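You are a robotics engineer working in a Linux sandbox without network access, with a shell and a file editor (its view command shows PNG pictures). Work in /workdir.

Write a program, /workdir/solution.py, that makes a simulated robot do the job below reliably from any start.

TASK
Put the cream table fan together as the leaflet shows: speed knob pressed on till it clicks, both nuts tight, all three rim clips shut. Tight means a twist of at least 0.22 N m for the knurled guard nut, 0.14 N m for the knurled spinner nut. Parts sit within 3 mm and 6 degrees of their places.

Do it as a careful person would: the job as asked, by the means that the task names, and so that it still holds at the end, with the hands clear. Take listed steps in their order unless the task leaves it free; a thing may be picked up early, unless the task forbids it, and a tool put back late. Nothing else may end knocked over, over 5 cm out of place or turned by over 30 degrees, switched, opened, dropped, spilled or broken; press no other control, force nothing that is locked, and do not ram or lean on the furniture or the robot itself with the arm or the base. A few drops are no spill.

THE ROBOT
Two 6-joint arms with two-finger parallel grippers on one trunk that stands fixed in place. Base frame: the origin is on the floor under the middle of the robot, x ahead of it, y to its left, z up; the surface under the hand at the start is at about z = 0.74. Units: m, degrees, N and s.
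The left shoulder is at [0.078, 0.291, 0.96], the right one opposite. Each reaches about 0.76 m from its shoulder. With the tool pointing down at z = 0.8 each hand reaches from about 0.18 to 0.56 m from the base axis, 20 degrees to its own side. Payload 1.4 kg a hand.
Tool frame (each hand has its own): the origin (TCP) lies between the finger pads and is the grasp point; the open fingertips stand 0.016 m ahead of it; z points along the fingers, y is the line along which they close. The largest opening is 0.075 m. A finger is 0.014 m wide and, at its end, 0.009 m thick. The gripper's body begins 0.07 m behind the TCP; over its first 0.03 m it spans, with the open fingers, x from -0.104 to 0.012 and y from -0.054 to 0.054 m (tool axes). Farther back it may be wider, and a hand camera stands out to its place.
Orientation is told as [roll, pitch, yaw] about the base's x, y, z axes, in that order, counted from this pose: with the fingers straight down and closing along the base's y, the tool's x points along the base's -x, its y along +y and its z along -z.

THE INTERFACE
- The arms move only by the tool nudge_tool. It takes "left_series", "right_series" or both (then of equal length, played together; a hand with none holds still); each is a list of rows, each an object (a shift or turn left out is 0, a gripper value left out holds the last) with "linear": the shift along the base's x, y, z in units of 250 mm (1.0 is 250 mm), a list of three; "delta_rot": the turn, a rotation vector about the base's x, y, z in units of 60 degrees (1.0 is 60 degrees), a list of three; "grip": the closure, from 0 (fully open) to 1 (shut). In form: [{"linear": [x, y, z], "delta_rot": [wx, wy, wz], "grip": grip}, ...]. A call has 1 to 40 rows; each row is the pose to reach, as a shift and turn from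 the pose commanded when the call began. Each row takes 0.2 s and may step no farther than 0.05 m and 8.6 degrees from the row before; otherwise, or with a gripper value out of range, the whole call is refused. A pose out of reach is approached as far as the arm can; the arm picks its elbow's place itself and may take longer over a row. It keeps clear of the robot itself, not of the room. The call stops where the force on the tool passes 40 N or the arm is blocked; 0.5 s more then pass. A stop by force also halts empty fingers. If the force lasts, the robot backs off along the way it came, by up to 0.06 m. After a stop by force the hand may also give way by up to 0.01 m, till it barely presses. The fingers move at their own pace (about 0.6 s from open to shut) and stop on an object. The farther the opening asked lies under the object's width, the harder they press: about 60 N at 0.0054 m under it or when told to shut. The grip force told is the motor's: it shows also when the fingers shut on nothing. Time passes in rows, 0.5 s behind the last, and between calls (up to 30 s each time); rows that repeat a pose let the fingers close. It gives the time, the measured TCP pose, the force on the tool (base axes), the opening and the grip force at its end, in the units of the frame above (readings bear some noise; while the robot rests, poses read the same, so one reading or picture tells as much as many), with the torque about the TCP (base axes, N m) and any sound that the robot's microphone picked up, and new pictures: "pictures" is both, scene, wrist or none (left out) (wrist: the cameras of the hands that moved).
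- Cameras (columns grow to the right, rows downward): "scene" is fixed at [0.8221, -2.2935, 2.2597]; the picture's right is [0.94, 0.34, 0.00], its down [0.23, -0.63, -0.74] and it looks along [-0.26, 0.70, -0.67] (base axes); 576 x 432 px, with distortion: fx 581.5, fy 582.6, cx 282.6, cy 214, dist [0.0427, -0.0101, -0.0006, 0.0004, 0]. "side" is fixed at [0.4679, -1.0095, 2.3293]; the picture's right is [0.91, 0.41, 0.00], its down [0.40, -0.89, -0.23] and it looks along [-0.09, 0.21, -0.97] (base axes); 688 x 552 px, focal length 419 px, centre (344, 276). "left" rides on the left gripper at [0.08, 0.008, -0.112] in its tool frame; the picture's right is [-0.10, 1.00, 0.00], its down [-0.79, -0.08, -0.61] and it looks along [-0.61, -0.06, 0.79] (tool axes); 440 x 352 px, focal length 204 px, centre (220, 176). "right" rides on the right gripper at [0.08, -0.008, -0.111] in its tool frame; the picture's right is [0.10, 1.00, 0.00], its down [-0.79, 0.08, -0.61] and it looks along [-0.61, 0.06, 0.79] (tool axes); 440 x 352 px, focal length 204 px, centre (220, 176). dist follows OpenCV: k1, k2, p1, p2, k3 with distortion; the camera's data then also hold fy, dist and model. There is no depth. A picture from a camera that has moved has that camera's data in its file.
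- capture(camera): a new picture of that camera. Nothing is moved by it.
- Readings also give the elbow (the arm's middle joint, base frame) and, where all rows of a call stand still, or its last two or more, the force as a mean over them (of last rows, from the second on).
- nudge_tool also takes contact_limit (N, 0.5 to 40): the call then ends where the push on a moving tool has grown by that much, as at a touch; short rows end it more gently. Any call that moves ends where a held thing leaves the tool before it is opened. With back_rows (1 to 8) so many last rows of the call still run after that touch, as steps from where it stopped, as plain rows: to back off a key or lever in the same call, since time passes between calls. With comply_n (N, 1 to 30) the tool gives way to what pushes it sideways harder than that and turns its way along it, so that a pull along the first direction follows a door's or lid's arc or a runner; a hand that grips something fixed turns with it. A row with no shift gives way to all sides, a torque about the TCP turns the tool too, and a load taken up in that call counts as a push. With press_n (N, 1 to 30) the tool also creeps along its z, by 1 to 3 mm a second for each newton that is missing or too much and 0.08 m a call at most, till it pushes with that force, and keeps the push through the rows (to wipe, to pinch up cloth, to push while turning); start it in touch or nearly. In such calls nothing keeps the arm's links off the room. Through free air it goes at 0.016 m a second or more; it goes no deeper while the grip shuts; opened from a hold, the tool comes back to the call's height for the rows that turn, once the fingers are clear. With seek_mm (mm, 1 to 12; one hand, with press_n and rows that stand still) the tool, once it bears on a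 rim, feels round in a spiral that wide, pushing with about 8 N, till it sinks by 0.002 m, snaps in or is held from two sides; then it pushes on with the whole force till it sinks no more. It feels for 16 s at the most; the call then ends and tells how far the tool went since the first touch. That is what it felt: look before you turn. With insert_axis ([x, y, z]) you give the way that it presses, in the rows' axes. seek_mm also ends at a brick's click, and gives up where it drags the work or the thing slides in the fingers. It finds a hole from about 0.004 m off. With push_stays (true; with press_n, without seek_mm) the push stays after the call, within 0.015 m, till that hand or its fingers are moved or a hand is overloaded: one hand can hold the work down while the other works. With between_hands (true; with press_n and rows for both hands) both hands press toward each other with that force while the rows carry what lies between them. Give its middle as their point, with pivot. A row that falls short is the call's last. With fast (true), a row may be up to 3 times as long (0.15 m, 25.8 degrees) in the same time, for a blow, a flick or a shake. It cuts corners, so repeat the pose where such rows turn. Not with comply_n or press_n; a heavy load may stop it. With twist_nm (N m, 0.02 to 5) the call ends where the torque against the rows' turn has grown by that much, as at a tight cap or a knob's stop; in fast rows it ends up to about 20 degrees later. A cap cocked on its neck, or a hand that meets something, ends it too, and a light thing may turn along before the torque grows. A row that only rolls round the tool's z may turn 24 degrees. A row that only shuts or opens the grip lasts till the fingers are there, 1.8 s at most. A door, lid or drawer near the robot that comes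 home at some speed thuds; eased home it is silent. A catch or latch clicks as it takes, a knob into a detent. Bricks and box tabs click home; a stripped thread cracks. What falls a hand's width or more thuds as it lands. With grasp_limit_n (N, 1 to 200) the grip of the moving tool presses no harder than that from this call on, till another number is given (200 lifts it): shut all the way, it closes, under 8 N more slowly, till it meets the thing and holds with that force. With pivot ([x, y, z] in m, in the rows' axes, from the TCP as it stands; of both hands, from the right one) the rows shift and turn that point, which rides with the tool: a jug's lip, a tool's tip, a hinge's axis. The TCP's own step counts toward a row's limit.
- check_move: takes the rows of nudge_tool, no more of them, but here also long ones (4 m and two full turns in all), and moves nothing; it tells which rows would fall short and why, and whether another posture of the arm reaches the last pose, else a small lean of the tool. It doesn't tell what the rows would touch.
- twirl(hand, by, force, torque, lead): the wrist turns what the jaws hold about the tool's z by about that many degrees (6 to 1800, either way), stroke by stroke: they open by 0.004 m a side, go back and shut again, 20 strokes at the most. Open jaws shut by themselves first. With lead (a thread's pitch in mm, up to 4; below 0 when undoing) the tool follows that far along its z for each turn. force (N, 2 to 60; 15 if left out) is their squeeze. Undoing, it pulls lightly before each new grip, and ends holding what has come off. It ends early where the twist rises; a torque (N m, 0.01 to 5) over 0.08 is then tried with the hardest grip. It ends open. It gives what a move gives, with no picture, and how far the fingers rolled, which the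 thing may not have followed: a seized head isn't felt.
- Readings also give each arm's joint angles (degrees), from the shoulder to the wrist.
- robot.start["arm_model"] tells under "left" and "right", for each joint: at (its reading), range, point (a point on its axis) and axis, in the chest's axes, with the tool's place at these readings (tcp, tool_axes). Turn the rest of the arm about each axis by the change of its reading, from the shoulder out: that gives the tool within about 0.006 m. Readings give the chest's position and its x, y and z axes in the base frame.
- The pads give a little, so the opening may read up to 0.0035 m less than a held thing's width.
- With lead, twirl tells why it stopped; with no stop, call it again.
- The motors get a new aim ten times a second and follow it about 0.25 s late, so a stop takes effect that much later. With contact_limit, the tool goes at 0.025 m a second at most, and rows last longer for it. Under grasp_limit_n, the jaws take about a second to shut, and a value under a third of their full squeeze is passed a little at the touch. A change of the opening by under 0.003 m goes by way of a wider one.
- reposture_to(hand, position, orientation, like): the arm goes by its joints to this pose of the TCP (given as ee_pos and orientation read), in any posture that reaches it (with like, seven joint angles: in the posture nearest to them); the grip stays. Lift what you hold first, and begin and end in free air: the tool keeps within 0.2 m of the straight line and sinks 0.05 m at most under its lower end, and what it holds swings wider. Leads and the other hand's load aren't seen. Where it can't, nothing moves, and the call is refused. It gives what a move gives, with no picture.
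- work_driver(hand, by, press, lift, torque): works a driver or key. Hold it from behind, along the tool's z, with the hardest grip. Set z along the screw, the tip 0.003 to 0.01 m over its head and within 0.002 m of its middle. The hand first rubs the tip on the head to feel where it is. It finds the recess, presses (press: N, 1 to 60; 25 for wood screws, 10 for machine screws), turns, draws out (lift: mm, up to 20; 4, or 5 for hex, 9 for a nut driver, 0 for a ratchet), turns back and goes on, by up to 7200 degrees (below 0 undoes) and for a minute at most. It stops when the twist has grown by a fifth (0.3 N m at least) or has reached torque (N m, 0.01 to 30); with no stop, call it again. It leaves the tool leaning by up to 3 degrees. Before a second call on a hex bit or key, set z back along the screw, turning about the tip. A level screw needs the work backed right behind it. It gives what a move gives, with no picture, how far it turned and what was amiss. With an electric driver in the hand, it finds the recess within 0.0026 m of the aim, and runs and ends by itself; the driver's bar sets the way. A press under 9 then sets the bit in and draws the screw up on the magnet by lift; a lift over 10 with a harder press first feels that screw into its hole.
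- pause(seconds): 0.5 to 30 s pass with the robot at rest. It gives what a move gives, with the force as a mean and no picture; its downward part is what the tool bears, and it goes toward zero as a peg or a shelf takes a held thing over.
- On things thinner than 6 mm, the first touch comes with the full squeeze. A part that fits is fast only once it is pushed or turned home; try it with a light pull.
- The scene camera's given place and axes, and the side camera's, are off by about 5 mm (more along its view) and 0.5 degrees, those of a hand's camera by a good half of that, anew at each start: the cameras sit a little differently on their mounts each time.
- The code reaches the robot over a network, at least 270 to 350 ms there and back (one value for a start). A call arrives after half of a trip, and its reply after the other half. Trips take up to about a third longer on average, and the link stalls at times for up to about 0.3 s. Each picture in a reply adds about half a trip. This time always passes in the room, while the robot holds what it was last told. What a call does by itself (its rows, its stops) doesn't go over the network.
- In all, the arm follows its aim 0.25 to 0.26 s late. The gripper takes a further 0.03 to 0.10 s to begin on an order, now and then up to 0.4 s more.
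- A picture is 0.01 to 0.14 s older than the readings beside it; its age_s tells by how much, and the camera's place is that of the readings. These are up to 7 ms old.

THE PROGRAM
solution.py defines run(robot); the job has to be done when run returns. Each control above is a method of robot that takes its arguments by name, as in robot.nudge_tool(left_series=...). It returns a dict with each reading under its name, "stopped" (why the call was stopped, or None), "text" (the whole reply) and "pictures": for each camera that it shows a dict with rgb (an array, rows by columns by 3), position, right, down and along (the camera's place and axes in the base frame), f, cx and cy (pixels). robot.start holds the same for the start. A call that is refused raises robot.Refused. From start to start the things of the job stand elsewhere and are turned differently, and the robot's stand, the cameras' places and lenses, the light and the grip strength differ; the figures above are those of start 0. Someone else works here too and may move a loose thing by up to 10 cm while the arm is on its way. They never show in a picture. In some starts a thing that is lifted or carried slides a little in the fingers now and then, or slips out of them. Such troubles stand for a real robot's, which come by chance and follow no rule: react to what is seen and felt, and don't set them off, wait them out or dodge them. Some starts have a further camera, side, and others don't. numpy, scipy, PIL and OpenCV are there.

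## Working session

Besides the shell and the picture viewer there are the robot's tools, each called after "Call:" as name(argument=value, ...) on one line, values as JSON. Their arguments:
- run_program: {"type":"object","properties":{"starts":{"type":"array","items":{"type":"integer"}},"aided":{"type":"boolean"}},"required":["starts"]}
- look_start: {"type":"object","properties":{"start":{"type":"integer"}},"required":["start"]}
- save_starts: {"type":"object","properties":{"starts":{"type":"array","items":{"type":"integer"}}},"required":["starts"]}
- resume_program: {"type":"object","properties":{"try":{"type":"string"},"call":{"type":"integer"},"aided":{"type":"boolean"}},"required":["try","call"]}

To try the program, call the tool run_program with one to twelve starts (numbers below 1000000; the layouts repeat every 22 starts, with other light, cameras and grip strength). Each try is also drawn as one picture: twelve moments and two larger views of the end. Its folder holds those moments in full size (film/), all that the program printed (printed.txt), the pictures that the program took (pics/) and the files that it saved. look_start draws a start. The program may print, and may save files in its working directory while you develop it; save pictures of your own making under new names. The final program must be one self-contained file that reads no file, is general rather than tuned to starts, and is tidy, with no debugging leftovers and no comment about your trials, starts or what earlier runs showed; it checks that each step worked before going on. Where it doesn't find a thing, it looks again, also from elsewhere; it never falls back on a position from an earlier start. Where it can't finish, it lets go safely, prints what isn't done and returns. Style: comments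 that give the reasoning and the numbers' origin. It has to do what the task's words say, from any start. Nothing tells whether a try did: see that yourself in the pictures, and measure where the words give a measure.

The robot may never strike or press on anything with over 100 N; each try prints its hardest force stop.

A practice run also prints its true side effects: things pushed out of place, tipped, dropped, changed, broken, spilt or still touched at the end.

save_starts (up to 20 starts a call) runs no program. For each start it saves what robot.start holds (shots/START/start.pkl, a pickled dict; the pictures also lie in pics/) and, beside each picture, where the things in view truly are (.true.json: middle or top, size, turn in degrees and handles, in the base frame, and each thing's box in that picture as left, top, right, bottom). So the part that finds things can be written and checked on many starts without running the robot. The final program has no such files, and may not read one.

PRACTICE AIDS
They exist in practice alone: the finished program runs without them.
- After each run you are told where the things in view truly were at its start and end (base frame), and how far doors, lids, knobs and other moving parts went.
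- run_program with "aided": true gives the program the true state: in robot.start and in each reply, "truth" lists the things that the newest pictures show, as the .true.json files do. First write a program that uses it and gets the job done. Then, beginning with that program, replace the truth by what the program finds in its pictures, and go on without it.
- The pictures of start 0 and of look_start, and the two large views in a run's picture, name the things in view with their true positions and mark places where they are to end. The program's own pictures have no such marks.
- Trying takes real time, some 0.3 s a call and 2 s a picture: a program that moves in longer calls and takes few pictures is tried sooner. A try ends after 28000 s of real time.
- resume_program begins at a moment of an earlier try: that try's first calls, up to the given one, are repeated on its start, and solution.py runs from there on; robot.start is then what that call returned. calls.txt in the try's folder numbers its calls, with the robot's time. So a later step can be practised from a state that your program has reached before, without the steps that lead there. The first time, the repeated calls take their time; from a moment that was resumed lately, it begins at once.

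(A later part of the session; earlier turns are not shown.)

Call:
run_program(starts=[252,253,254,255,256,257,258,259,260,261,262,263], aided=true)

```text
start 252: the program ran to its end; ended at 620 s after 266 calls; force stops 0; side effects: tf knob is still touched; picture: runs/043_start252/film.png
truly, at the start (base frame, m): cream table fan middle [0.504, -0.042, 0.841], turned 140.0 degrees; rear guard middle [0.64, -0.206, 0.757], turned 116.0 degrees; blue propeller middle [0.726, 0.003, 0.753], turned -46.0 degrees; front guard middle [0.317, 0.109, 0.768], turned -40.0 degrees; speed knob middle [0.399, 0.263, 0.749], turned 145.0 degrees; knurled guard nut middle [0.592, 0.076, 0.747], turned -34.0 degrees; knurled spinner nut middle [0.482, 0.169, 0.749], turned 146.0 degrees; left rim clip middle [0.215, 0.128, 0.748], turned to 110.0 degrees (shut 0.0, open 110.0); red test lead middle [0.217, 0.242, 0.742]; back rim clip middle [0.384, 0.188, 0.748], turned to 110.0 degrees (shut 0.0, open 110.0); red plug middle [0.324, 0.321, 0.746], turned -45.0 degrees; red plug middle [0.295, 0.349, 0.746], turned -45.0 degrees; yellow test lead middle [0.16, 0.299, 0.742]; yellow plug middle [0.267, 0.377, 0.746], turned -45.0 degrees; right rim clip middle [0.352, 0.012, 0.748], turned to 110.0 degrees (shut 0.0, open 110.0); yellow plug middle [0.239, 0.405, 0.746], turned -45.0 degrees
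truly, at the end (base frame, m): cream table fan middle [0.504, -0.042, 0.841], turned 140.0 degrees; rear guard middle [0.64, -0.206, 0.757], turned 116.0 degrees; blue propeller middle [0.726, 0.003, 0.753], turned -46.0 degrees; front guard middle [0.317, 0.109, 0.768], turned -40.0 degrees; speed knob middle [0.552, 0.026, 0.81], turned -178.0 degrees; knurled guard nut middle [0.592, 0.076, 0.747], turned -34.0 degrees; knurled spinner nut middle [0.482, 0.169, 0.749], turned 146.0 degrees; right rim clip middle [0.352, 0.012, 0.748], turned to 110.0 degrees (shut 0.0, open 110.0); leaflet middle [0.745, 0.26, 0.872], turned -46.0 degrees; red plug middle [0.324, 0.321, 0.746], turned -45.0 degrees; red test lead middle [0.217, 0.242, 0.742]; red plug middle [0.295, 0.349, 0.746], turned -45.0 degrees
truly, parts that move: left rim clip turns from 0 (shut) to 110 (open) degrees: 110 at the start, 110 to 110 on the way, 110 at the end; back rim clip turns from 0 (shut) to 110 (open) degrees: 110 at the start, 110 to 110 on the way, 110 at the end; right rim clip turns from 0 (shut) to 110 (open) degrees: 110 at the start, 110 to 110 on the way, 110 at the end
{'speed knob': 2, 'rear guard': 1, 'guard nut': 1, 'propeller': 1, 'spinner nut': 2, 'front guard': 1}
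fit_knob: the speed knob has slipped out of the fingers
fit_knob: the speed knob has slipped out of the fingers
calls 266 clock 618.3 real 596 cpu 78

start 253: the program ran to its end; ended at 353 s after 164 calls; force stops 0; side effects: tf knob is still touched; picture: runs/043_start253/film.png
truly, at the start (base frame, m): cream table fan middle [0.444, -0.081, 0.841], turned -41.0 degrees; rear guard middle [0.566, -0.218, 0.757], turned -51.0 degrees; blue propeller middle [0.691, -0.051, 0.753], turned 5.0 degrees; front guard middle [0.296, 0.089, 0.768], turned -33.0 degrees; speed knob middle [0.354, 0.268, 0.749], turned -145.0 degrees; knurled guard nut middle [0.547, 0.166, 0.747], turned 8.0 degrees; knurled spinner nut middle [0.508, 0.114, 0.749], turned -47.0 degrees; back rim clip middle [0.352, 0.176, 0.748], turned to 110.0 degrees (shut 0.0, open 110.0); left rim clip middle [0.193, 0.095, 0.748], turned to 110.0 degrees (shut 0.0, open 110.0); red test lead middle [0.181, 0.207, 0.742]; red plug middle [0.288, 0.285, 0.746], turned -45.0 degrees; red plug middle [0.26, 0.314, 0.746], turned -45.0 degrees; right rim clip middle [0.343, -0.003, 0.748], turned to 110.0 degrees (shut 0.0, open 110.0); yellow plug middle [0.232, 0.342, 0.746], turned -45.0 degrees; yellow test lead middle [0.124, 0.263, 0.742]; red plug middle [0.175, 0.398, 0.746], turned -45.0 degrees
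truly, at the end (base frame, m): cream table fan middle [0.444, -0.081, 0.841], turned -41.0 degrees; rear guard middle [0.566, -0.218, 0.757], turned -51.0 degrees; blue propeller middle [0.691, -0.051, 0.753], turned 5.0 degrees; front guard middle [0.296, 0.089, 0.768], turned -33.0 degrees; speed knob middle [0.398, -0.134, 0.811], turned 134.0 degrees; knurled guard nut middle [0.547, 0.166, 0.747], turned 8.0 degrees; knurled spinner nut middle [0.508, 0.114, 0.749], turned -47.0 degrees; right rim clip middle [0.343, -0.003, 0.748], turned to 110.0 degrees (shut 0.0, open 110.0); yellow plug middle [0.232, 0.342, 0.746], turned -45.0 degrees; red plug middle [0.26, 0.314, 0.746], turned -45.0 degrees; red plug middle [0.175, 0.398, 0.746], turned -45.0 degrees; red plug middle [0.288, 0.285, 0.746], turned -45.0 degrees; yellow test lead middle [0.124, 0.263, 0.742]; red test lead middle [0.181, 0.207, 0.742]
truly, parts that move: back rim clip turns from 0 (shut) to 110 (open) degrees: 110 at the start, 110 to 110 on the way, 110 at the end; left rim clip turns from 0 (shut) to 110 (open) degrees: 110 at the start, 110 to 110 on the way, 110 at the end; right rim clip turns from 0 (shut) to 110 (open) degrees: 110 at the start, 110 to 110 on the way, 110 at the end
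{'speed knob': 2, 'rear guard': 1, 'guard nut': 1, 'propeller': 1, 'spinner nut': 2, 'front guard': 1}
fit_knob: the speed knob has slipped out of the fingers
fit_knob: the speed knob has slipped out of the fingers
calls 164 clock 351.8 real 405 cpu 49

start 254: the program ran to its end; ended at 1382 s after 577 calls; force stops 0; side effects: none; picture: runs/043_start254/film.png
truly, at the start (base frame, m): cream table fan middle [0.484, -0.05, 0.841], turned -52.0 degrees; rear guard middle [0.614, -0.194, 0.757], turned -44.0 degrees; blue propeller middle [0.727, -0.016, 0.753], turned 5.0 degrees; front guard middle [0.338, 0.09, 0.768], turned -44.0 degrees; speed knob middle [0.572, 0.171, 0.749], turned -152.0 degrees; knurled guard nut middle [0.486, 0.205, 0.747], turned 147.0 degrees; knurled spinner nut middle [0.435, 0.302, 0.749], turned 76.0 degrees; red plug middle [0.182, 0.462, 0.746], turned -45.0 degrees; red plug middle [0.21, 0.434, 0.746], turned -45.0 degrees; black plug middle [0.154, 0.49, 0.746], turned -45.0 degrees; yellow plug middle [0.239, 0.406, 0.746], turned -45.0 degrees; yellow plug middle [0.267, 0.377, 0.746], turned -45.0 degrees; red plug middle [0.295, 0.349, 0.746], turned -45.0 degrees; red plug middle [0.323, 0.321, 0.746], turned -45.0 degrees; red test lead middle [0.104, 0.355, 0.742]; yellow test lead middle [0.16, 0.299, 0.742]
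truly, at the end (base frame, m): cream table fan middle [0.484, -0.05, 0.841], turned -52.0 degrees; rear guard middle [0.507, -0.032, 0.907], turned -50.0 degrees; blue propeller middle [0.727, -0.016, 0.753], turned 5.0 degrees; front guard middle [0.338, 0.09, 0.768], turned -44.0 degrees; speed knob middle [0.367, -0.034, 0.749], turned -162.0 degrees; knurled guard nut middle [0.507, -0.032, 0.907], turned 173.0 degrees; knurled spinner nut middle [0.435, 0.302, 0.749], turned 76.0 degrees; yellow plug middle [0.267, 0.377, 0.746], turned -45.0 degrees; yellow plug middle [0.239, 0.406, 0.746], turned -45.0 degrees; red plug middle [0.295, 0.349, 0.746], turned -45.0 degrees; red plug middle [0.323, 0.321, 0.746], turned -45.0 degrees; yellow test lead middle [0.16, 0.299, 0.742]; red test lead middle [0.217, 0.242, 0.742]; back rim clip middle [0.409, 0.165, 0.748], turned to 110.0 degrees (shut 0.0, open 110.0); left rim clip middle [0.238, 0.114, 0.748], turned to 110.0 degrees (shut 0.0, open 110.0)
truly, parts that move: left rim clip turns from 0 (shut) to 110 (open) degrees: 110 at the start, 110 to 110 on the way, 110 at the end; back rim clip turns from 0 (shut) to 110 (open) degrees: 110 at the start, 110 to 110 on the way, 110 at the end; right rim clip turns from 0 (shut) to 110 (open) degrees: 110 at the start, 109.7 to 110 on the way, 109.7 at the end
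{'speed knob': 2, 'rear guard': 0, 'guard nut': 1, 'propeller': 1, 'spinner nut': 2, 'front guard': 1}
fit_knob: the speed knob has slipped out of the fingers
fit_knob: the speed knob has slipped out of the fingers
fit_guard_nut: the guard nut has slipped out of the fingers
fit_guard_nut: no hand gets at the guard nut
fit_guard_nut: the guard nut is not to be seen
fit_guard_nut: the guard nut is not to be seen
calls 577 clock 1350.5 real 1283 cpu 319

start 255: the program ran to its end; ended at 409 s after 191 calls; force stops 0; side effects: tf knob is still touched; picture: runs/043_start255/film.png
truly, at the start (base frame, m): cream table fan middle [0.513, -0.151, 0.841], turned -34.0 degrees; rear guard middle [0.648, -0.304, 0.757], turned -47.0 degrees; blue propeller middle [0.699, -0.062, 0.753], turned 138.0 degrees; front guard middle [0.41, 0.076, 0.768], turned -44.0 degrees; speed knob middle [0.496, 0.239, 0.749], turned -139.0 degrees; knurled guard nut middle [0.607, 0.013, 0.747], turned -55.0 degrees; knurled spinner nut middle [0.579, 0.126, 0.749], turned -149.0 degrees; left rim clip middle [0.31, 0.101, 0.748], turned to 110.0 degrees (shut 0.0, open 110.0); red test lead middle [0.252, 0.136, 0.742]; red plug middle [0.359, 0.215, 0.746], turned -45.0 degrees; red plug middle [0.331, 0.243, 0.746], turned -45.0 degrees; yellow plug middle [0.302, 0.271, 0.746], turned -45.0 degrees; yellow test lead middle [0.195, 0.193, 0.742]; yellow plug middle [0.274, 0.299, 0.746], turned -45.0 degrees; red plug middle [0.246, 0.328, 0.746], turned -45.0 degrees; back rim clip middle [0.482, 0.15, 0.748], turned to 110.0 degrees (shut 0.0, open 110.0)
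truly, at the end (base frame, m): cream table fan middle [0.513, -0.151, 0.841], turned -34.0 degrees; rear guard middle [0.648, -0.304, 0.757], turned -47.0 degrees; blue propeller middle [0.699, -0.062, 0.753], turned 138.0 degrees; front guard middle [0.41, 0.076, 0.768], turned -44.0 degrees; speed knob middle [0.468, -0.207, 0.816], turned -107.0 degrees; knurled guard nut middle [0.607, 0.013, 0.747], turned -55.0 degrees; knurled spinner nut middle [0.579, 0.126, 0.749], turned -149.0 degrees; red test lead middle [0.139, 0.249, 0.742]; yellow test lead middle [0.195, 0.193, 0.742]; red test lead middle [0.252, 0.136, 0.742]
truly, parts that move: left rim clip turns from 0 (shut) to 110 (open) degrees: 110 at the start, 110 to 110 on the way, 110 at the end; back rim clip turns from 0 (shut) to 110 (open) degrees: 110 at the start, 110 to 110 on the way, 110 at the end; right rim clip turns from 0 (shut) to 110 (open) degrees: 110 at the start, 110 to 110 on the way, 110 at the end
{'speed knob': 2, 'rear guard': 0, 'guard nut': 1, 'propeller': 0, 'spinner nut': 2, 'front guard': 1}
fit_knob: the speed knob has slipped out of the fingers
fit_knob: the speed knob has slipped out of the fingers
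calls 191 clock 408.0 real 468 cpu 57

start 256: the program ran to its end; ended at 794 s after 340 calls; force stops 0; side effects: tf nut is still touched; picture: runs/043_start256/film.png
truly, at the start (base frame, m): cream table fan middle [0.421, -0.08, 0.841], turned -47.0 degrees; rear guard middle [0.554, -0.196, 0.757], turned -47.0 degrees; blue propeller middle [0.691, -0.051, 0.753], turned 5.0 degrees; front guard middle [0.294, 0.073, 0.768], turned -48.0 degrees; speed knob middle [0.533, 0.03, 0.749], turned 38.0 degrees; knurled guard nut middle [0.538, 0.123, 0.747], turned -60.0 degrees; knurled spinner nut middle [0.453, 0.156, 0.749], turned -84.0 degrees; red plug middle [0.175, 0.398, 0.746], turned -45.0 degrees; yellow plug middle [0.203, 0.37, 0.746], turned -45.0 degrees; red plug middle [0.147, 0.427, 0.746], turned -45.0 degrees; yellow plug middle [0.232, 0.342, 0.746], turned -45.0 degrees; red plug middle [0.26, 0.314, 0.746], turned -45.0 degrees; red plug middle [0.288, 0.285, 0.746], turned -45.0 degrees; yellow test lead middle [0.124, 0.263, 0.742]; red test lead middle [0.181, 0.207, 0.742]; back rim clip middle [0.371, 0.142, 0.748], turned to 110.0 degrees (shut 0.0, open 110.0)
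truly, at the end (base frame, m): cream table fan middle [0.421, -0.08, 0.841], turned -47.0 degrees; rear guard middle [0.443, -0.059, 0.907], turned -48.0 degrees; blue propeller middle [0.691, -0.051, 0.753], turned 5.0 degrees; front guard middle [0.294, 0.073, 0.768], turned -48.0 degrees; speed knob middle [0.514, 0.042, 0.749], turned -122.0 degrees; knurled guard nut middle [0.441, -0.055, 0.975], turned -21.0 degrees; knurled spinner nut middle [0.453, 0.156, 0.749], turned -84.0 degrees; right rim clip middle [0.316, -0.028, 0.748], turned to 110.0 degrees (shut 0.0, open 110.0); yellow plug middle [0.232, 0.342, 0.746], turned -45.0 degrees; red plug middle [0.26, 0.314, 0.746], turned -45.0 degrees; red plug middle [0.288, 0.285, 0.746], turned -45.0 degrees; back rim clip middle [0.371, 0.142, 0.748], turned to 110.0 degrees (shut 0.0, open 110.0); yellow test lead middle [0.124, 0.263, 0.742]; red test lead middle [0.181, 0.207, 0.742]; left rim clip middle [0.196, 0.105, 0.748], turned to 110.0 degrees (shut 0.0, open 110.0); leaflet middle [0.717, 0.218, 0.872], turned -42.0 degrees
truly, parts that move: back rim clip turns from 0 (shut) to 110 (open) degrees: 110 at the start, 110 to 110 on the way, 110 at the end; left rim clip turns from 0 (shut) to 110 (open) degrees: 110 at the start, 110 to 110 on the way, 110 at the end; right rim clip turns from 0 (shut) to 110 (open) degrees: 110 at the start, 110 to 110 on the way, 110 at the end
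{'speed knob': 2, 'rear guard': 0, 'guard nut': 1, 'propeller': 1, 'spinner nut': 2, 'front guard': 1}
fit_knob: the speed knob has slipped out of the fingers
fit_knob: the speed knob has slipped out of the fingers
fit_knob: the fingers do not get round the speed knob
fit_knob: no hand could carry the speed knob to the fan from where it was
fit_guard_nut: the guard nut has slipped out of the fingers
calls 340 clock 793.8 real 822 cpu 144

start 257: the program ran to its end; ended at 763 s after 342 calls; force stops 0; side effects: tf nut is still touched; picture: runs/043_start257/film.png
truly, at the start (base frame, m): cream table fan middle [0.453, -0.054, 0.841], turned -40.0 degrees; rear guard middle [0.554, -0.207, 0.757], turned -44.0 degrees; blue propeller middle [0.691, -0.051, 0.753], turned 5.0 degrees; front guard middle [0.287, 0.097, 0.768], turned -57.0 degrees; speed knob middle [0.516, 0.126, 0.749], turned 110.0 degrees; knurled guard nut middle [0.485, 0.306, 0.747], turned -97.0 degrees; knurled spinner nut middle [0.475, 0.206, 0.749], turned 122.0 degrees; red plug middle [0.175, 0.398, 0.746], turned -45.0 degrees; yellow plug middle [0.203, 0.37, 0.746], turned -45.0 degrees; red plug middle [0.147, 0.427, 0.746], turned -45.0 degrees; yellow plug middle [0.232, 0.342, 0.746], turned -45.0 degrees; red plug middle [0.26, 0.314, 0.746], turned -45.0 degrees; red plug middle [0.288, 0.285, 0.746], turned -45.0 degrees; yellow test lead middle [0.124, 0.263, 0.742]; red test lead middle [0.181, 0.207, 0.742]; left rim clip middle [0.195, 0.144, 0.748], turned to 110.0 degrees (shut 0.0, open 110.0)
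truly, at the end (base frame, m): cream table fan middle [0.453, -0.054, 0.841], turned -40.0 degrees; rear guard middle [0.473, -0.031, 0.907], turned -41.0 degrees; blue propeller middle [0.691, -0.051, 0.753], turned 5.0 degrees; front guard middle [0.287, 0.097, 0.768], turned -57.0 degrees; speed knob middle [0.533, 0.097, 0.749], turned 177.0 degrees; knurled guard nut middle [0.466, 0.005, 0.94], turned -180.0 degrees; knurled spinner nut middle [0.475, 0.206, 0.749], turned 122.0 degrees; right rim clip middle [0.292, -0.007, 0.748], turned to 110.0 degrees (shut 0.0, open 110.0); red plug middle [0.26, 0.314, 0.746], turned -45.0 degrees; yellow plug middle [0.232, 0.342, 0.746], turned -45.0 degrees; red plug middle [0.288, 0.285, 0.746], turned -45.0 degrees; yellow plug middle [0.203, 0.37, 0.746], turned -45.0 degrees; red plug middle [0.175, 0.398, 0.746], turned -45.0 degrees; red plug middle [0.147, 0.427, 0.746], turned -45.0 degrees; red test lead middle [0.181, 0.207, 0.742]; yellow test lead middle [0.124, 0.263, 0.742]
truly, parts that move: left rim clip turns from 0 (shut) to 110 (open) degrees: 110 at the start, 110 to 110 on the way, 110 at the end; back rim clip turns from 0 (shut) to 110 (open) degrees: 110 at the start, 110 to 110 on the way, 110 at the end; right rim clip turns from 0 (shut) to 110 (open) degrees: 110 at the start, 110 to 110 on the way, 110 at the end
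{'speed knob': 2, 'rear guard': 0, 'guard nut': 1, 'propeller': 0, 'spinner nut': 2, 'front guard': 1}
fit_knob: the speed knob has slipped out of the fingers
fit_knob: the speed knob has slipped out of the fingers
fit_guard_nut: the guard nut has slipped out of the fingers
calls 342 clock 761.6 real 710 cpu 93

start 258: the program ran to its end; ended at 973 s after 420 calls; force stops 0; side effects: tf nut is still touched; picture: runs/043_start258/film.png
truly, at the start (base frame, m): cream table fan middle [0.441, -0.065, 0.841], turned -43.0 degrees; rear guard middle [0.583, -0.234, 0.757], turned -41.0 degrees; blue propeller middle [0.691, -0.051, 0.753], turned 5.0 degrees; front guard middle [0.327, 0.102, 0.768], turned -45.0 degrees; speed knob middle [0.501, 0.115, 0.749], turned -78.0 degrees; knurled guard nut middle [0.517, 0.192, 0.747], turned 154.0 degrees; knurled spinner nut middle [0.549, 0.044, 0.749], turned -79.0 degrees; red plug middle [0.175, 0.398, 0.746], turned -45.0 degrees; yellow plug middle [0.203, 0.37, 0.746], turned -45.0 degrees; red plug middle [0.147, 0.427, 0.746], turned -45.0 degrees; yellow plug middle [0.232, 0.342, 0.746], turned -45.0 degrees; red plug middle [0.26, 0.314, 0.746], turned -45.0 degrees; right rim clip middle [0.354, 0.002, 0.748], turned to 110.0 degrees (shut 0.0, open 110.0); red plug middle [0.288, 0.285, 0.746], turned -45.0 degrees; yellow test lead middle [0.124, 0.263, 0.742]; red test lead middle [0.181, 0.207, 0.742]
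truly, at the end (base frame, m): cream table fan middle [0.441, -0.065, 0.841], turned -43.0 degrees; rear guard middle [0.461, -0.044, 0.907], turned -44.0 degrees; blue propeller middle [0.691, -0.051, 0.753], turned 7.0 degrees; front guard middle [0.327, 0.102, 0.768], turned -45.0 degrees; speed knob middle [0.523, 0.109, 0.749], turned 94.0 degrees; knurled guard nut middle [0.461, -0.041, 0.987], turned 115.0 degrees; knurled spinner nut middle [0.473, -0.173, 0.749], turned -50.0 degrees; right rim clip middle [0.354, 0.002, 0.748], turned to 110.0 degrees (shut 0.0, open 110.0); yellow plug middle [0.232, 0.342, 0.746], turned -45.0 degrees; red plug middle [0.26, 0.314, 0.746], turned -45.0 degrees; yellow plug middle [0.203, 0.37, 0.746], turned -45.0 degrees; red plug middle [0.288, 0.285, 0.746], turned -45.0 degrees; red plug middle [0.175, 0.398, 0.746], turned -45.0 degrees; red plug middle [0.147, 0.427, 0.746], turned -45.0 degrees; back rim clip middle [0.4, 0.175, 0.748], turned to 110.0 degrees (shut 0.0, open 110.0); black plug middle [0.119, 0.455, 0.746], turned -45.0 degrees
truly, parts that move: right rim clip turns from 0 (shut) to 110 (open) degrees: 110 at the start, 110 to 110 on the way, 110 at the end; back rim clip turns from 0 (shut) to 110 (open) degrees: 110 at the start, 110 to 110 on the way, 110 at the end; left rim clip turns from 0 (shut) to 110 (open) degrees: 110 at the start, 110 to 110 on the way, 110 at the end
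{'speed knob': 2, 'rear guard': 1, 'guard nut': 1, 'propeller': 1, 'spinner nut': 2, 'front guard': 1}
fit_knob: the speed knob has slipped out of the fingers
fit_knob: the speed knob has slipped out of the fingers
fit_rear_guard: the rear guard has slipped out of the fingers
fit_guard_nut: the guard nut has slipped out of the fingers
calls 420 clock 973.2 real 912 cpu 144

start 259: the program ran to its end; ended at 1567 s after 682 calls; force stops 0; side effects: none; picture: runs/043_start259/film.png
truly, at the start (base frame, m): cream table fan middle [0.523, -0.164, 0.841], turned -47.0 degrees; rear guard middle [0.674, -0.29, 0.757], turned -44.0 degrees; blue propeller middle [0.673, -0.026, 0.753], turned -47.0 degrees; front guard middle [0.403, 0.017, 0.768], turned -36.0 degrees; speed knob middle [0.431, 0.192, 0.749], turned -147.0 degrees; knurled guard nut middle [0.51, 0.181, 0.747], turned 150.0 degrees; knurled spinner nut middle [0.593, 0.075, 0.749], turned 173.0 degrees; black plug middle [0.189, 0.384, 0.746], turned -45.0 degrees; red plug middle [0.217, 0.356, 0.746], turned -45.0 degrees; black plug middle [0.161, 0.413, 0.746], turned -45.0 degrees; red plug middle [0.246, 0.328, 0.746], turned -45.0 degrees; yellow plug middle [0.274, 0.299, 0.746], turned -45.0 degrees; red plug middle [0.104, 0.469, 0.746], turned -45.0 degrees; yellow plug middle [0.302, 0.271, 0.746], turned -45.0 degrees; yellow plug middle [0.076, 0.497, 0.746], turned -45.0 degrees; red plug middle [0.331, 0.243, 0.746], turned -45.0 degrees
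truly, at the end (base frame, m): cream table fan middle [0.523, -0.164, 0.841], turned -47.0 degrees; rear guard middle [0.545, -0.143, 0.907], turned -47.0 degrees; blue propeller middle [0.55, -0.135, 0.953], turned -96.0 degrees; front guard middle [0.401, 0.018, 0.768], turned -36.0 degrees; speed knob middle [0.54, -0.285, 0.749], turned -62.0 degrees; knurled guard nut middle [0.602, -0.344, 0.747], turned -146.0 degrees; knurled spinner nut middle [0.392, 0.159, 0.749], turned -137.0 degrees; red plug middle [0.246, 0.328, 0.746], turned -45.0 degrees; red plug middle [0.217, 0.356, 0.746], turned -45.0 degrees; yellow plug middle [0.274, 0.299, 0.746], turned -45.0 degrees; black plug middle [0.189, 0.384, 0.746], turned -45.0 degrees; yellow plug middle [0.302, 0.271, 0.746], turned -45.0 degrees; black plug middle [0.161, 0.413, 0.746], turned -45.0 degrees; red plug middle [0.331, 0.243, 0.746], turned -45.0 degrees; red plug middle [0.359, 0.214, 0.746], turned -45.0 degrees; red test lead middle [0.139, 0.249, 0.742]
truly, parts that move: left rim clip turns from 0 (shut) to 110 (open) degrees: 110 at the start, 110 to 110 on the way, 110 at the end; back rim clip turns from 0 (shut) to 110 (open) degrees: 110 at the start, 110 to 110 on the way, 110 at the end; right rim clip turns from 0 (shut) to 110 (open) degrees: 110 at the start, 110 to 110 on the way, 110 at the end
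{'speed knob': 2, 'rear guard': 0, 'guard nut': 1, 'propeller': 1, 'spinner nut': 2, 'front guard': 1}
fit_knob: the speed knob has slipped out of the fingers
fit_knob: the speed knob has slipped out of the fingers
fit_guard_nut: the guard nut has slipped out of the fingers
fit_propeller: the propeller has slipped out of the fingers
fit_propeller: the propeller is not to be seen
fit_propeller: the propeller is not to be seen
calls 682 clock 1536.0 real 1313 cpu 261

start 260: the program ran to its end; ended at 650 s after 300 calls; force stops 0; side effects: tf knob on the floor; picture: runs/043_start260/film.png
truly, at the start (base frame, m): cream table fan middle [0.514, -0.169, 0.841], turned -41.0 degrees; rear guard middle [0.653, -0.283, 0.757], turned -45.0 degrees; blue propeller middle [0.762, -0.122, 0.753], turned 5.0 degrees; front guard middle [0.379, -0.024, 0.768], turned -39.0 degrees; speed knob middle [0.612, 0.017, 0.749], turned 176.0 degrees; knurled guard nut middle [0.534, 0.145, 0.747], turned 175.0 degrees; knurled spinner nut middle [0.532, 0.036, 0.749], turned 40.0 degrees; red plug middle [0.217, 0.356, 0.746], turned -45.0 degrees; black plug middle [0.189, 0.384, 0.746], turned -45.0 degrees; red plug middle [0.246, 0.328, 0.746], turned -45.0 degrees; right rim clip middle [0.416, -0.12, 0.748], turned to 110.0 degrees (shut 0.0, open 110.0); yellow plug middle [0.274, 0.299, 0.746], turned -45.0 degrees; left rim clip middle [0.276, -0.007, 0.748], turned to 110.0 degrees (shut 0.0, open 110.0); yellow plug middle [0.302, 0.271, 0.746], turned -45.0 degrees; red plug middle [0.331, 0.243, 0.746], turned -45.0 degrees; red plug middle [0.359, 0.214, 0.746], turned -45.0 degrees
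truly, at the end (base frame, m): cream table fan middle [0.514, -0.169, 0.841], turned -41.0 degrees; rear guard middle [0.533, -0.146, 0.907], turned -41.0 degrees; blue propeller middle [0.762, -0.122, 0.753], turned 5.0 degrees; front guard middle [0.379, -0.024, 0.768], turned -39.0 degrees; speed knob middle [0.273, -0.411, 0.013], turned -171.0 degrees; knurled guard nut middle [0.534, 0.145, 0.747], turned 175.0 degrees; knurled spinner nut middle [0.532, 0.036, 0.749], turned 40.0 degrees; yellow plug middle [0.302, 0.271, 0.746], turned -45.0 degrees; red plug middle [0.331, 0.243, 0.746], turned -45.0 degrees; red plug middle [0.359, 0.214, 0.746], turned -45.0 degrees; yellow test lead middle [0.195, 0.193, 0.742]; red test lead middle [0.252, 0.136, 0.742]; right rim clip middle [0.416, -0.12, 0.748], turned to 110.0 degrees (shut 0.0, open 110.0)
truly, parts that move: right rim clip turns from 0 (shut) to 110 (open) degrees: 110 at the start, 110 to 110 on the way, 110 at the end; left rim clip turns from 0 (shut) to 110 (open) degrees: 110 at the start, 110 to 110 on the way, 110 at the end; back rim clip turns from 0 (shut) to 110 (open) degrees: 110 at the start, 110 to 110 on the way, 110 at the end
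{'speed knob': 2, 'rear guard': 1, 'guard nut': 1, 'propeller': 1, 'spinner nut': 2, 'front guard': 1}
fit_knob: the speed knob has slipped out of the fingers
fit_rear_guard: the rear guard has slipped out of the fingers
fit_rear_guard: the rear guard is not to be seen
fit_rear_guard: the rear guard is not to be seen
calls 300 clock 636.3 real 706 cpu 108

start 261: the program ran to its end; ended at 846 s after 371 calls; force stops 0; side effects: tf nut is still touched; picture: runs/043_start261/film.png
truly, at the start (base frame, m): cream table fan middle [0.442, -0.075, 0.841], turned -53.0 degrees; rear guard middle [0.57, -0.223, 0.757], turned -45.0 degrees; blue propeller middle [0.641, 0.001, 0.753], turned 44.0 degrees; front guard middle [0.288, 0.078, 0.768], turned -49.0 degrees; speed knob middle [0.477, 0.2, 0.749], turned 117.0 degrees; knurled guard nut middle [0.515, 0.156, 0.747], turned 38.0 degrees; knurled spinner nut middle [0.414, 0.173, 0.749], turned -78.0 degrees; back rim clip middle [0.366, 0.146, 0.748], turned to 110.0 degrees (shut 0.0, open 110.0); red plug middle [0.288, 0.285, 0.746], turned -45.0 degrees; left rim clip middle [0.19, 0.112, 0.748], turned to 110.0 degrees (shut 0.0, open 110.0); red test lead middle [0.181, 0.207, 0.742]; red plug middle [0.26, 0.314, 0.746], turned -45.0 degrees; yellow plug middle [0.232, 0.342, 0.746], turned -45.0 degrees; right rim clip middle [0.308, -0.024, 0.748], turned to 110.0 degrees (shut 0.0, open 110.0); yellow test lead middle [0.124, 0.263, 0.742]; yellow plug middle [0.203, 0.37, 0.746], turned -45.0 degrees
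truly, at the end (base frame, m): cream table fan middle [0.442, -0.075, 0.841], turned -53.0 degrees; rear guard middle [0.467, -0.057, 0.907], turned -53.0 degrees; blue propeller middle [0.641, 0.001, 0.753], turned 44.0 degrees; front guard middle [0.288, 0.078, 0.768], turned -49.0 degrees; speed knob middle [0.496, 0.066, 0.749], turned -116.0 degrees; knurled guard nut middle [0.471, -0.055, 0.978], turned -24.0 degrees; knurled spinner nut middle [0.414, 0.173, 0.749], turned -78.0 degrees; right rim clip middle [0.308, -0.024, 0.748], turned to 110.0 degrees (shut 0.0, open 110.0); yellow plug middle [0.232, 0.342, 0.746], turned -45.0 degrees; red plug middle [0.26, 0.314, 0.746], turned -45.0 degrees; yellow plug middle [0.203, 0.37, 0.746], turned -45.0 degrees; red plug middle [0.288, 0.285, 0.746], turned -45.0 degrees; red plug middle [0.175, 0.398, 0.746], turned -45.0 degrees; red plug middle [0.147, 0.427, 0.746], turned -45.0 degrees; back rim clip middle [0.366, 0.146, 0.748], turned to 110.0 degrees (shut 0.0, open 110.0); black plug middle [0.119, 0.455, 0.746], turned -45.0 degrees
truly, parts that move: back rim clip turns from 0 (shut) to 110 (open) degrees: 110 at the start, 110 to 110 on the way, 110 at the end; left rim clip turns from 0 (shut) to 110 (open) degrees: 110 at the start, 110 to 110 on the way, 110 at the end; right rim clip turns from 0 (shut) to 110 (open) degrees: 110 at the start, 110 to 110 on the way, 110 at the end
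{'speed knob': 2, 'rear guard': 0, 'guard nut': 1, 'propeller': 1, 'spinner nut': 2, 'front guard': 1}
fit_knob: the speed knob has slipped out of the fingers
fit_knob: the speed knob has slipped out of the fingers
fit_guard_nut: the guard nut has slipped out of the fingers
calls 371 clock 845.7 real 790 cpu 124

start 262: the program ran to its end; ended at 985 s after 432 calls; force stops 0; side effects: tf nut is still touched; picture: runs/043_start262/film.png
truly, at the start (base frame, m): cream table fan middle [0.484, -0.139, 0.841], turned -39.0 degrees; rear guard middle [0.61, -0.28, 0.757], turned -139.0 degrees; blue propeller middle [0.727, -0.087, 0.753], turned 5.0 degrees; front guard middle [0.376, 0.093, 0.768], turned -45.0 degrees; speed knob middle [0.492, 0.198, 0.749], turned -55.0 degrees; knurled guard nut middle [0.64, 0.049, 0.747], turned -178.0 degrees; knurled spinner nut middle [0.532, 0.018, 0.749], turned -76.0 degrees; red plug middle [0.182, 0.391, 0.746], turned -45.0 degrees; red plug middle [0.21, 0.363, 0.746], turned -45.0 degrees; yellow plug middle [0.239, 0.335, 0.746], turned -45.0 degrees; yellow plug middle [0.267, 0.306, 0.746], turned -45.0 degrees; red plug middle [0.097, 0.476, 0.746], turned -45.0 degrees; red plug middle [0.295, 0.278, 0.746], turned -45.0 degrees; red plug middle [0.069, 0.504, 0.746], turned -45.0 degrees; red plug middle [0.324, 0.25, 0.746], turned -45.0 degrees; yellow plug middle [0.041, 0.533, 0.746], turned -45.0 degrees
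truly, at the end (base frame, m): cream table fan middle [0.484, -0.138, 0.841], turned -39.0 degrees; rear guard middle [0.503, -0.115, 0.907], turned -40.0 degrees; blue propeller middle [0.727, -0.087, 0.753], turned 5.0 degrees; front guard middle [0.376, 0.093, 0.768], turned -45.0 degrees; speed knob middle [0.154, -0.061, 0.059], turned 172.0 degrees; knurled guard nut middle [0.509, -0.111, 0.98], turned 157.0 degrees; knurled spinner nut middle [0.532, 0.018, 0.749], turned -76.0 degrees; red plug middle [0.324, 0.25, 0.746], turned -45.0 degrees; red plug middle [0.097, 0.476, 0.746], turned -45.0 degrees; yellow test lead middle [0.16, 0.228, 0.742]; red test lead middle [0.217, 0.171, 0.742]; red plug middle [0.069, 0.504, 0.746], turned -45.0 degrees; yellow plug middle [0.041, 0.533, 0.746], turned -45.0 degrees; leaflet middle [0.751, 0.181, 0.872], turned -43.0 degrees; red test lead middle [-0.009, 0.398, 0.742]; yellow plug middle [0.012, 0.561, 0.746], turned -45.0 degrees
truly, parts that move: left rim clip turns from 0 (shut) to 110 (open) degrees: 110 at the start, 110 to 110 on the way, 110 at the end; back rim clip turns from 0 (shut) to 110 (open) degrees: 110 at the start, 110 to 110 on the way, 110 at the end; right rim clip turns from 0 (shut) to 110 (open) degrees: 110 at the start, 110 to 110 on the way, 110 at the end
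{'speed knob': 2, 'rear guard': 1, 'guard nut': 1, 'propeller': 1, 'spinner nut': 2, 'front guard': 1}
fit_knob: the speed knob has slipped out of the fingers
fit_rear_guard: the rear guard has slipped out of the fingers
fit_rear_guard: the rear guard is not where it was
fit_rear_guard: the rear guard is not where it was
fit_rear_guard: the rear guard is not where it was
fit_guard_nut: the guard nut has slipped out of the fingers
calls 432 clock 984.8 real 977 cpu 136

start 263: the program ran to its end; ended at 1086 s after 432 calls; force stops 0; side effects: none; picture: runs/043_start263/film.png
truly, at the start (base frame, m): cream table fan middle [0.506, -0.032, 0.841], turned 138.0 degrees; rear guard middle [0.583, -0.212, 0.757], turned -45.0 degrees; blue propeller middle [0.731, -0.108, 0.753], turned 43.0 degrees; front guard middle [0.304, 0.08, 0.768], turned -36.0 degrees; speed knob middle [0.423, 0.303, 0.749], turned 68.0 degrees; knurled guard nut middle [0.508, 0.162, 0.747], turned -115.0 degrees; knurled spinner nut middle [0.43, 0.214, 0.749], turned 138.0 degrees; red plug middle [0.175, 0.398, 0.746], turned -45.0 degrees; red plug middle [0.147, 0.427, 0.746], turned -45.0 degrees; yellow plug middle [0.203, 0.37, 0.746], turned -45.0 degrees; black plug middle [0.119, 0.455, 0.746], turned -45.0 degrees; yellow plug middle [0.232, 0.342, 0.746], turned -45.0 degrees; red plug middle [0.26, 0.314, 0.746], turned -45.0 degrees; red plug middle [0.288, 0.285, 0.746], turned -45.0 degrees; yellow test lead middle [0.124, 0.263, 0.742]; red test lead middle [0.181, 0.207, 0.742]
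truly, at the end (base frame, m): cream table fan middle [0.506, -0.032, 0.841], turned 138.0 degrees; rear guard middle [0.485, -0.055, 0.907], turned -41.0 degrees; blue propeller middle [0.731, -0.108, 0.753], turned 43.0 degrees; front guard middle [0.304, 0.08, 0.768], turned -36.0 degrees; speed knob middle [0.41, -0.098, 0.749], turned -163.0 degrees; knurled guard nut middle [0.509, 0.162, 0.747], turned -115.0 degrees; knurled spinner nut middle [0.43, 0.214, 0.749], turned 138.0 degrees; yellow plug middle [0.232, 0.342, 0.746], turned -45.0 degrees; red plug middle [0.26, 0.314, 0.746], turned -45.0 degrees; red plug middle [0.288, 0.285, 0.746], turned -45.0 degrees; yellow test lead middle [0.124, 0.263, 0.742]; red test lead middle [0.181, 0.207, 0.742]; back rim clip middle [0.365, 0.163, 0.748], turned to 110.0 degrees (shut 0.0, open 110.0); left rim clip middle [0.201, 0.09, 0.748], turned to 110.0 degrees (shut 0.0, open 110.0)
truly, parts that move: back rim clip turns from 0 (shut) to 110 (open) degrees: 110 at the start, 110 to 110 on the way, 110 at the end; left rim clip turns from 0 (shut) to 110 (open) degrees: 110 at the start, 110 to 110 on the way, 110 at the end; right rim clip turns from 0 (shut) to 110 (open) degrees: 110 at the start, 110 to 110 on the way, 110 at the end
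{'speed knob': 2, 'rear guard': 1, 'guard nut': 1, 'propeller': 0, 'spinner nut': 2, 'front guard': 1}
fit_knob: the speed knob has slipped out of the fingers
fit_knob: the speed knob has slipped out of the fingers
fit_rear_guard: the rear guard has slipped out of the fingers
fit_rear_guard: the rear guard is not to be seen
fit_rear_guard: the rear guard is not to be seen
calls 432 clock 1054.8 real 1122 cpu 293
```

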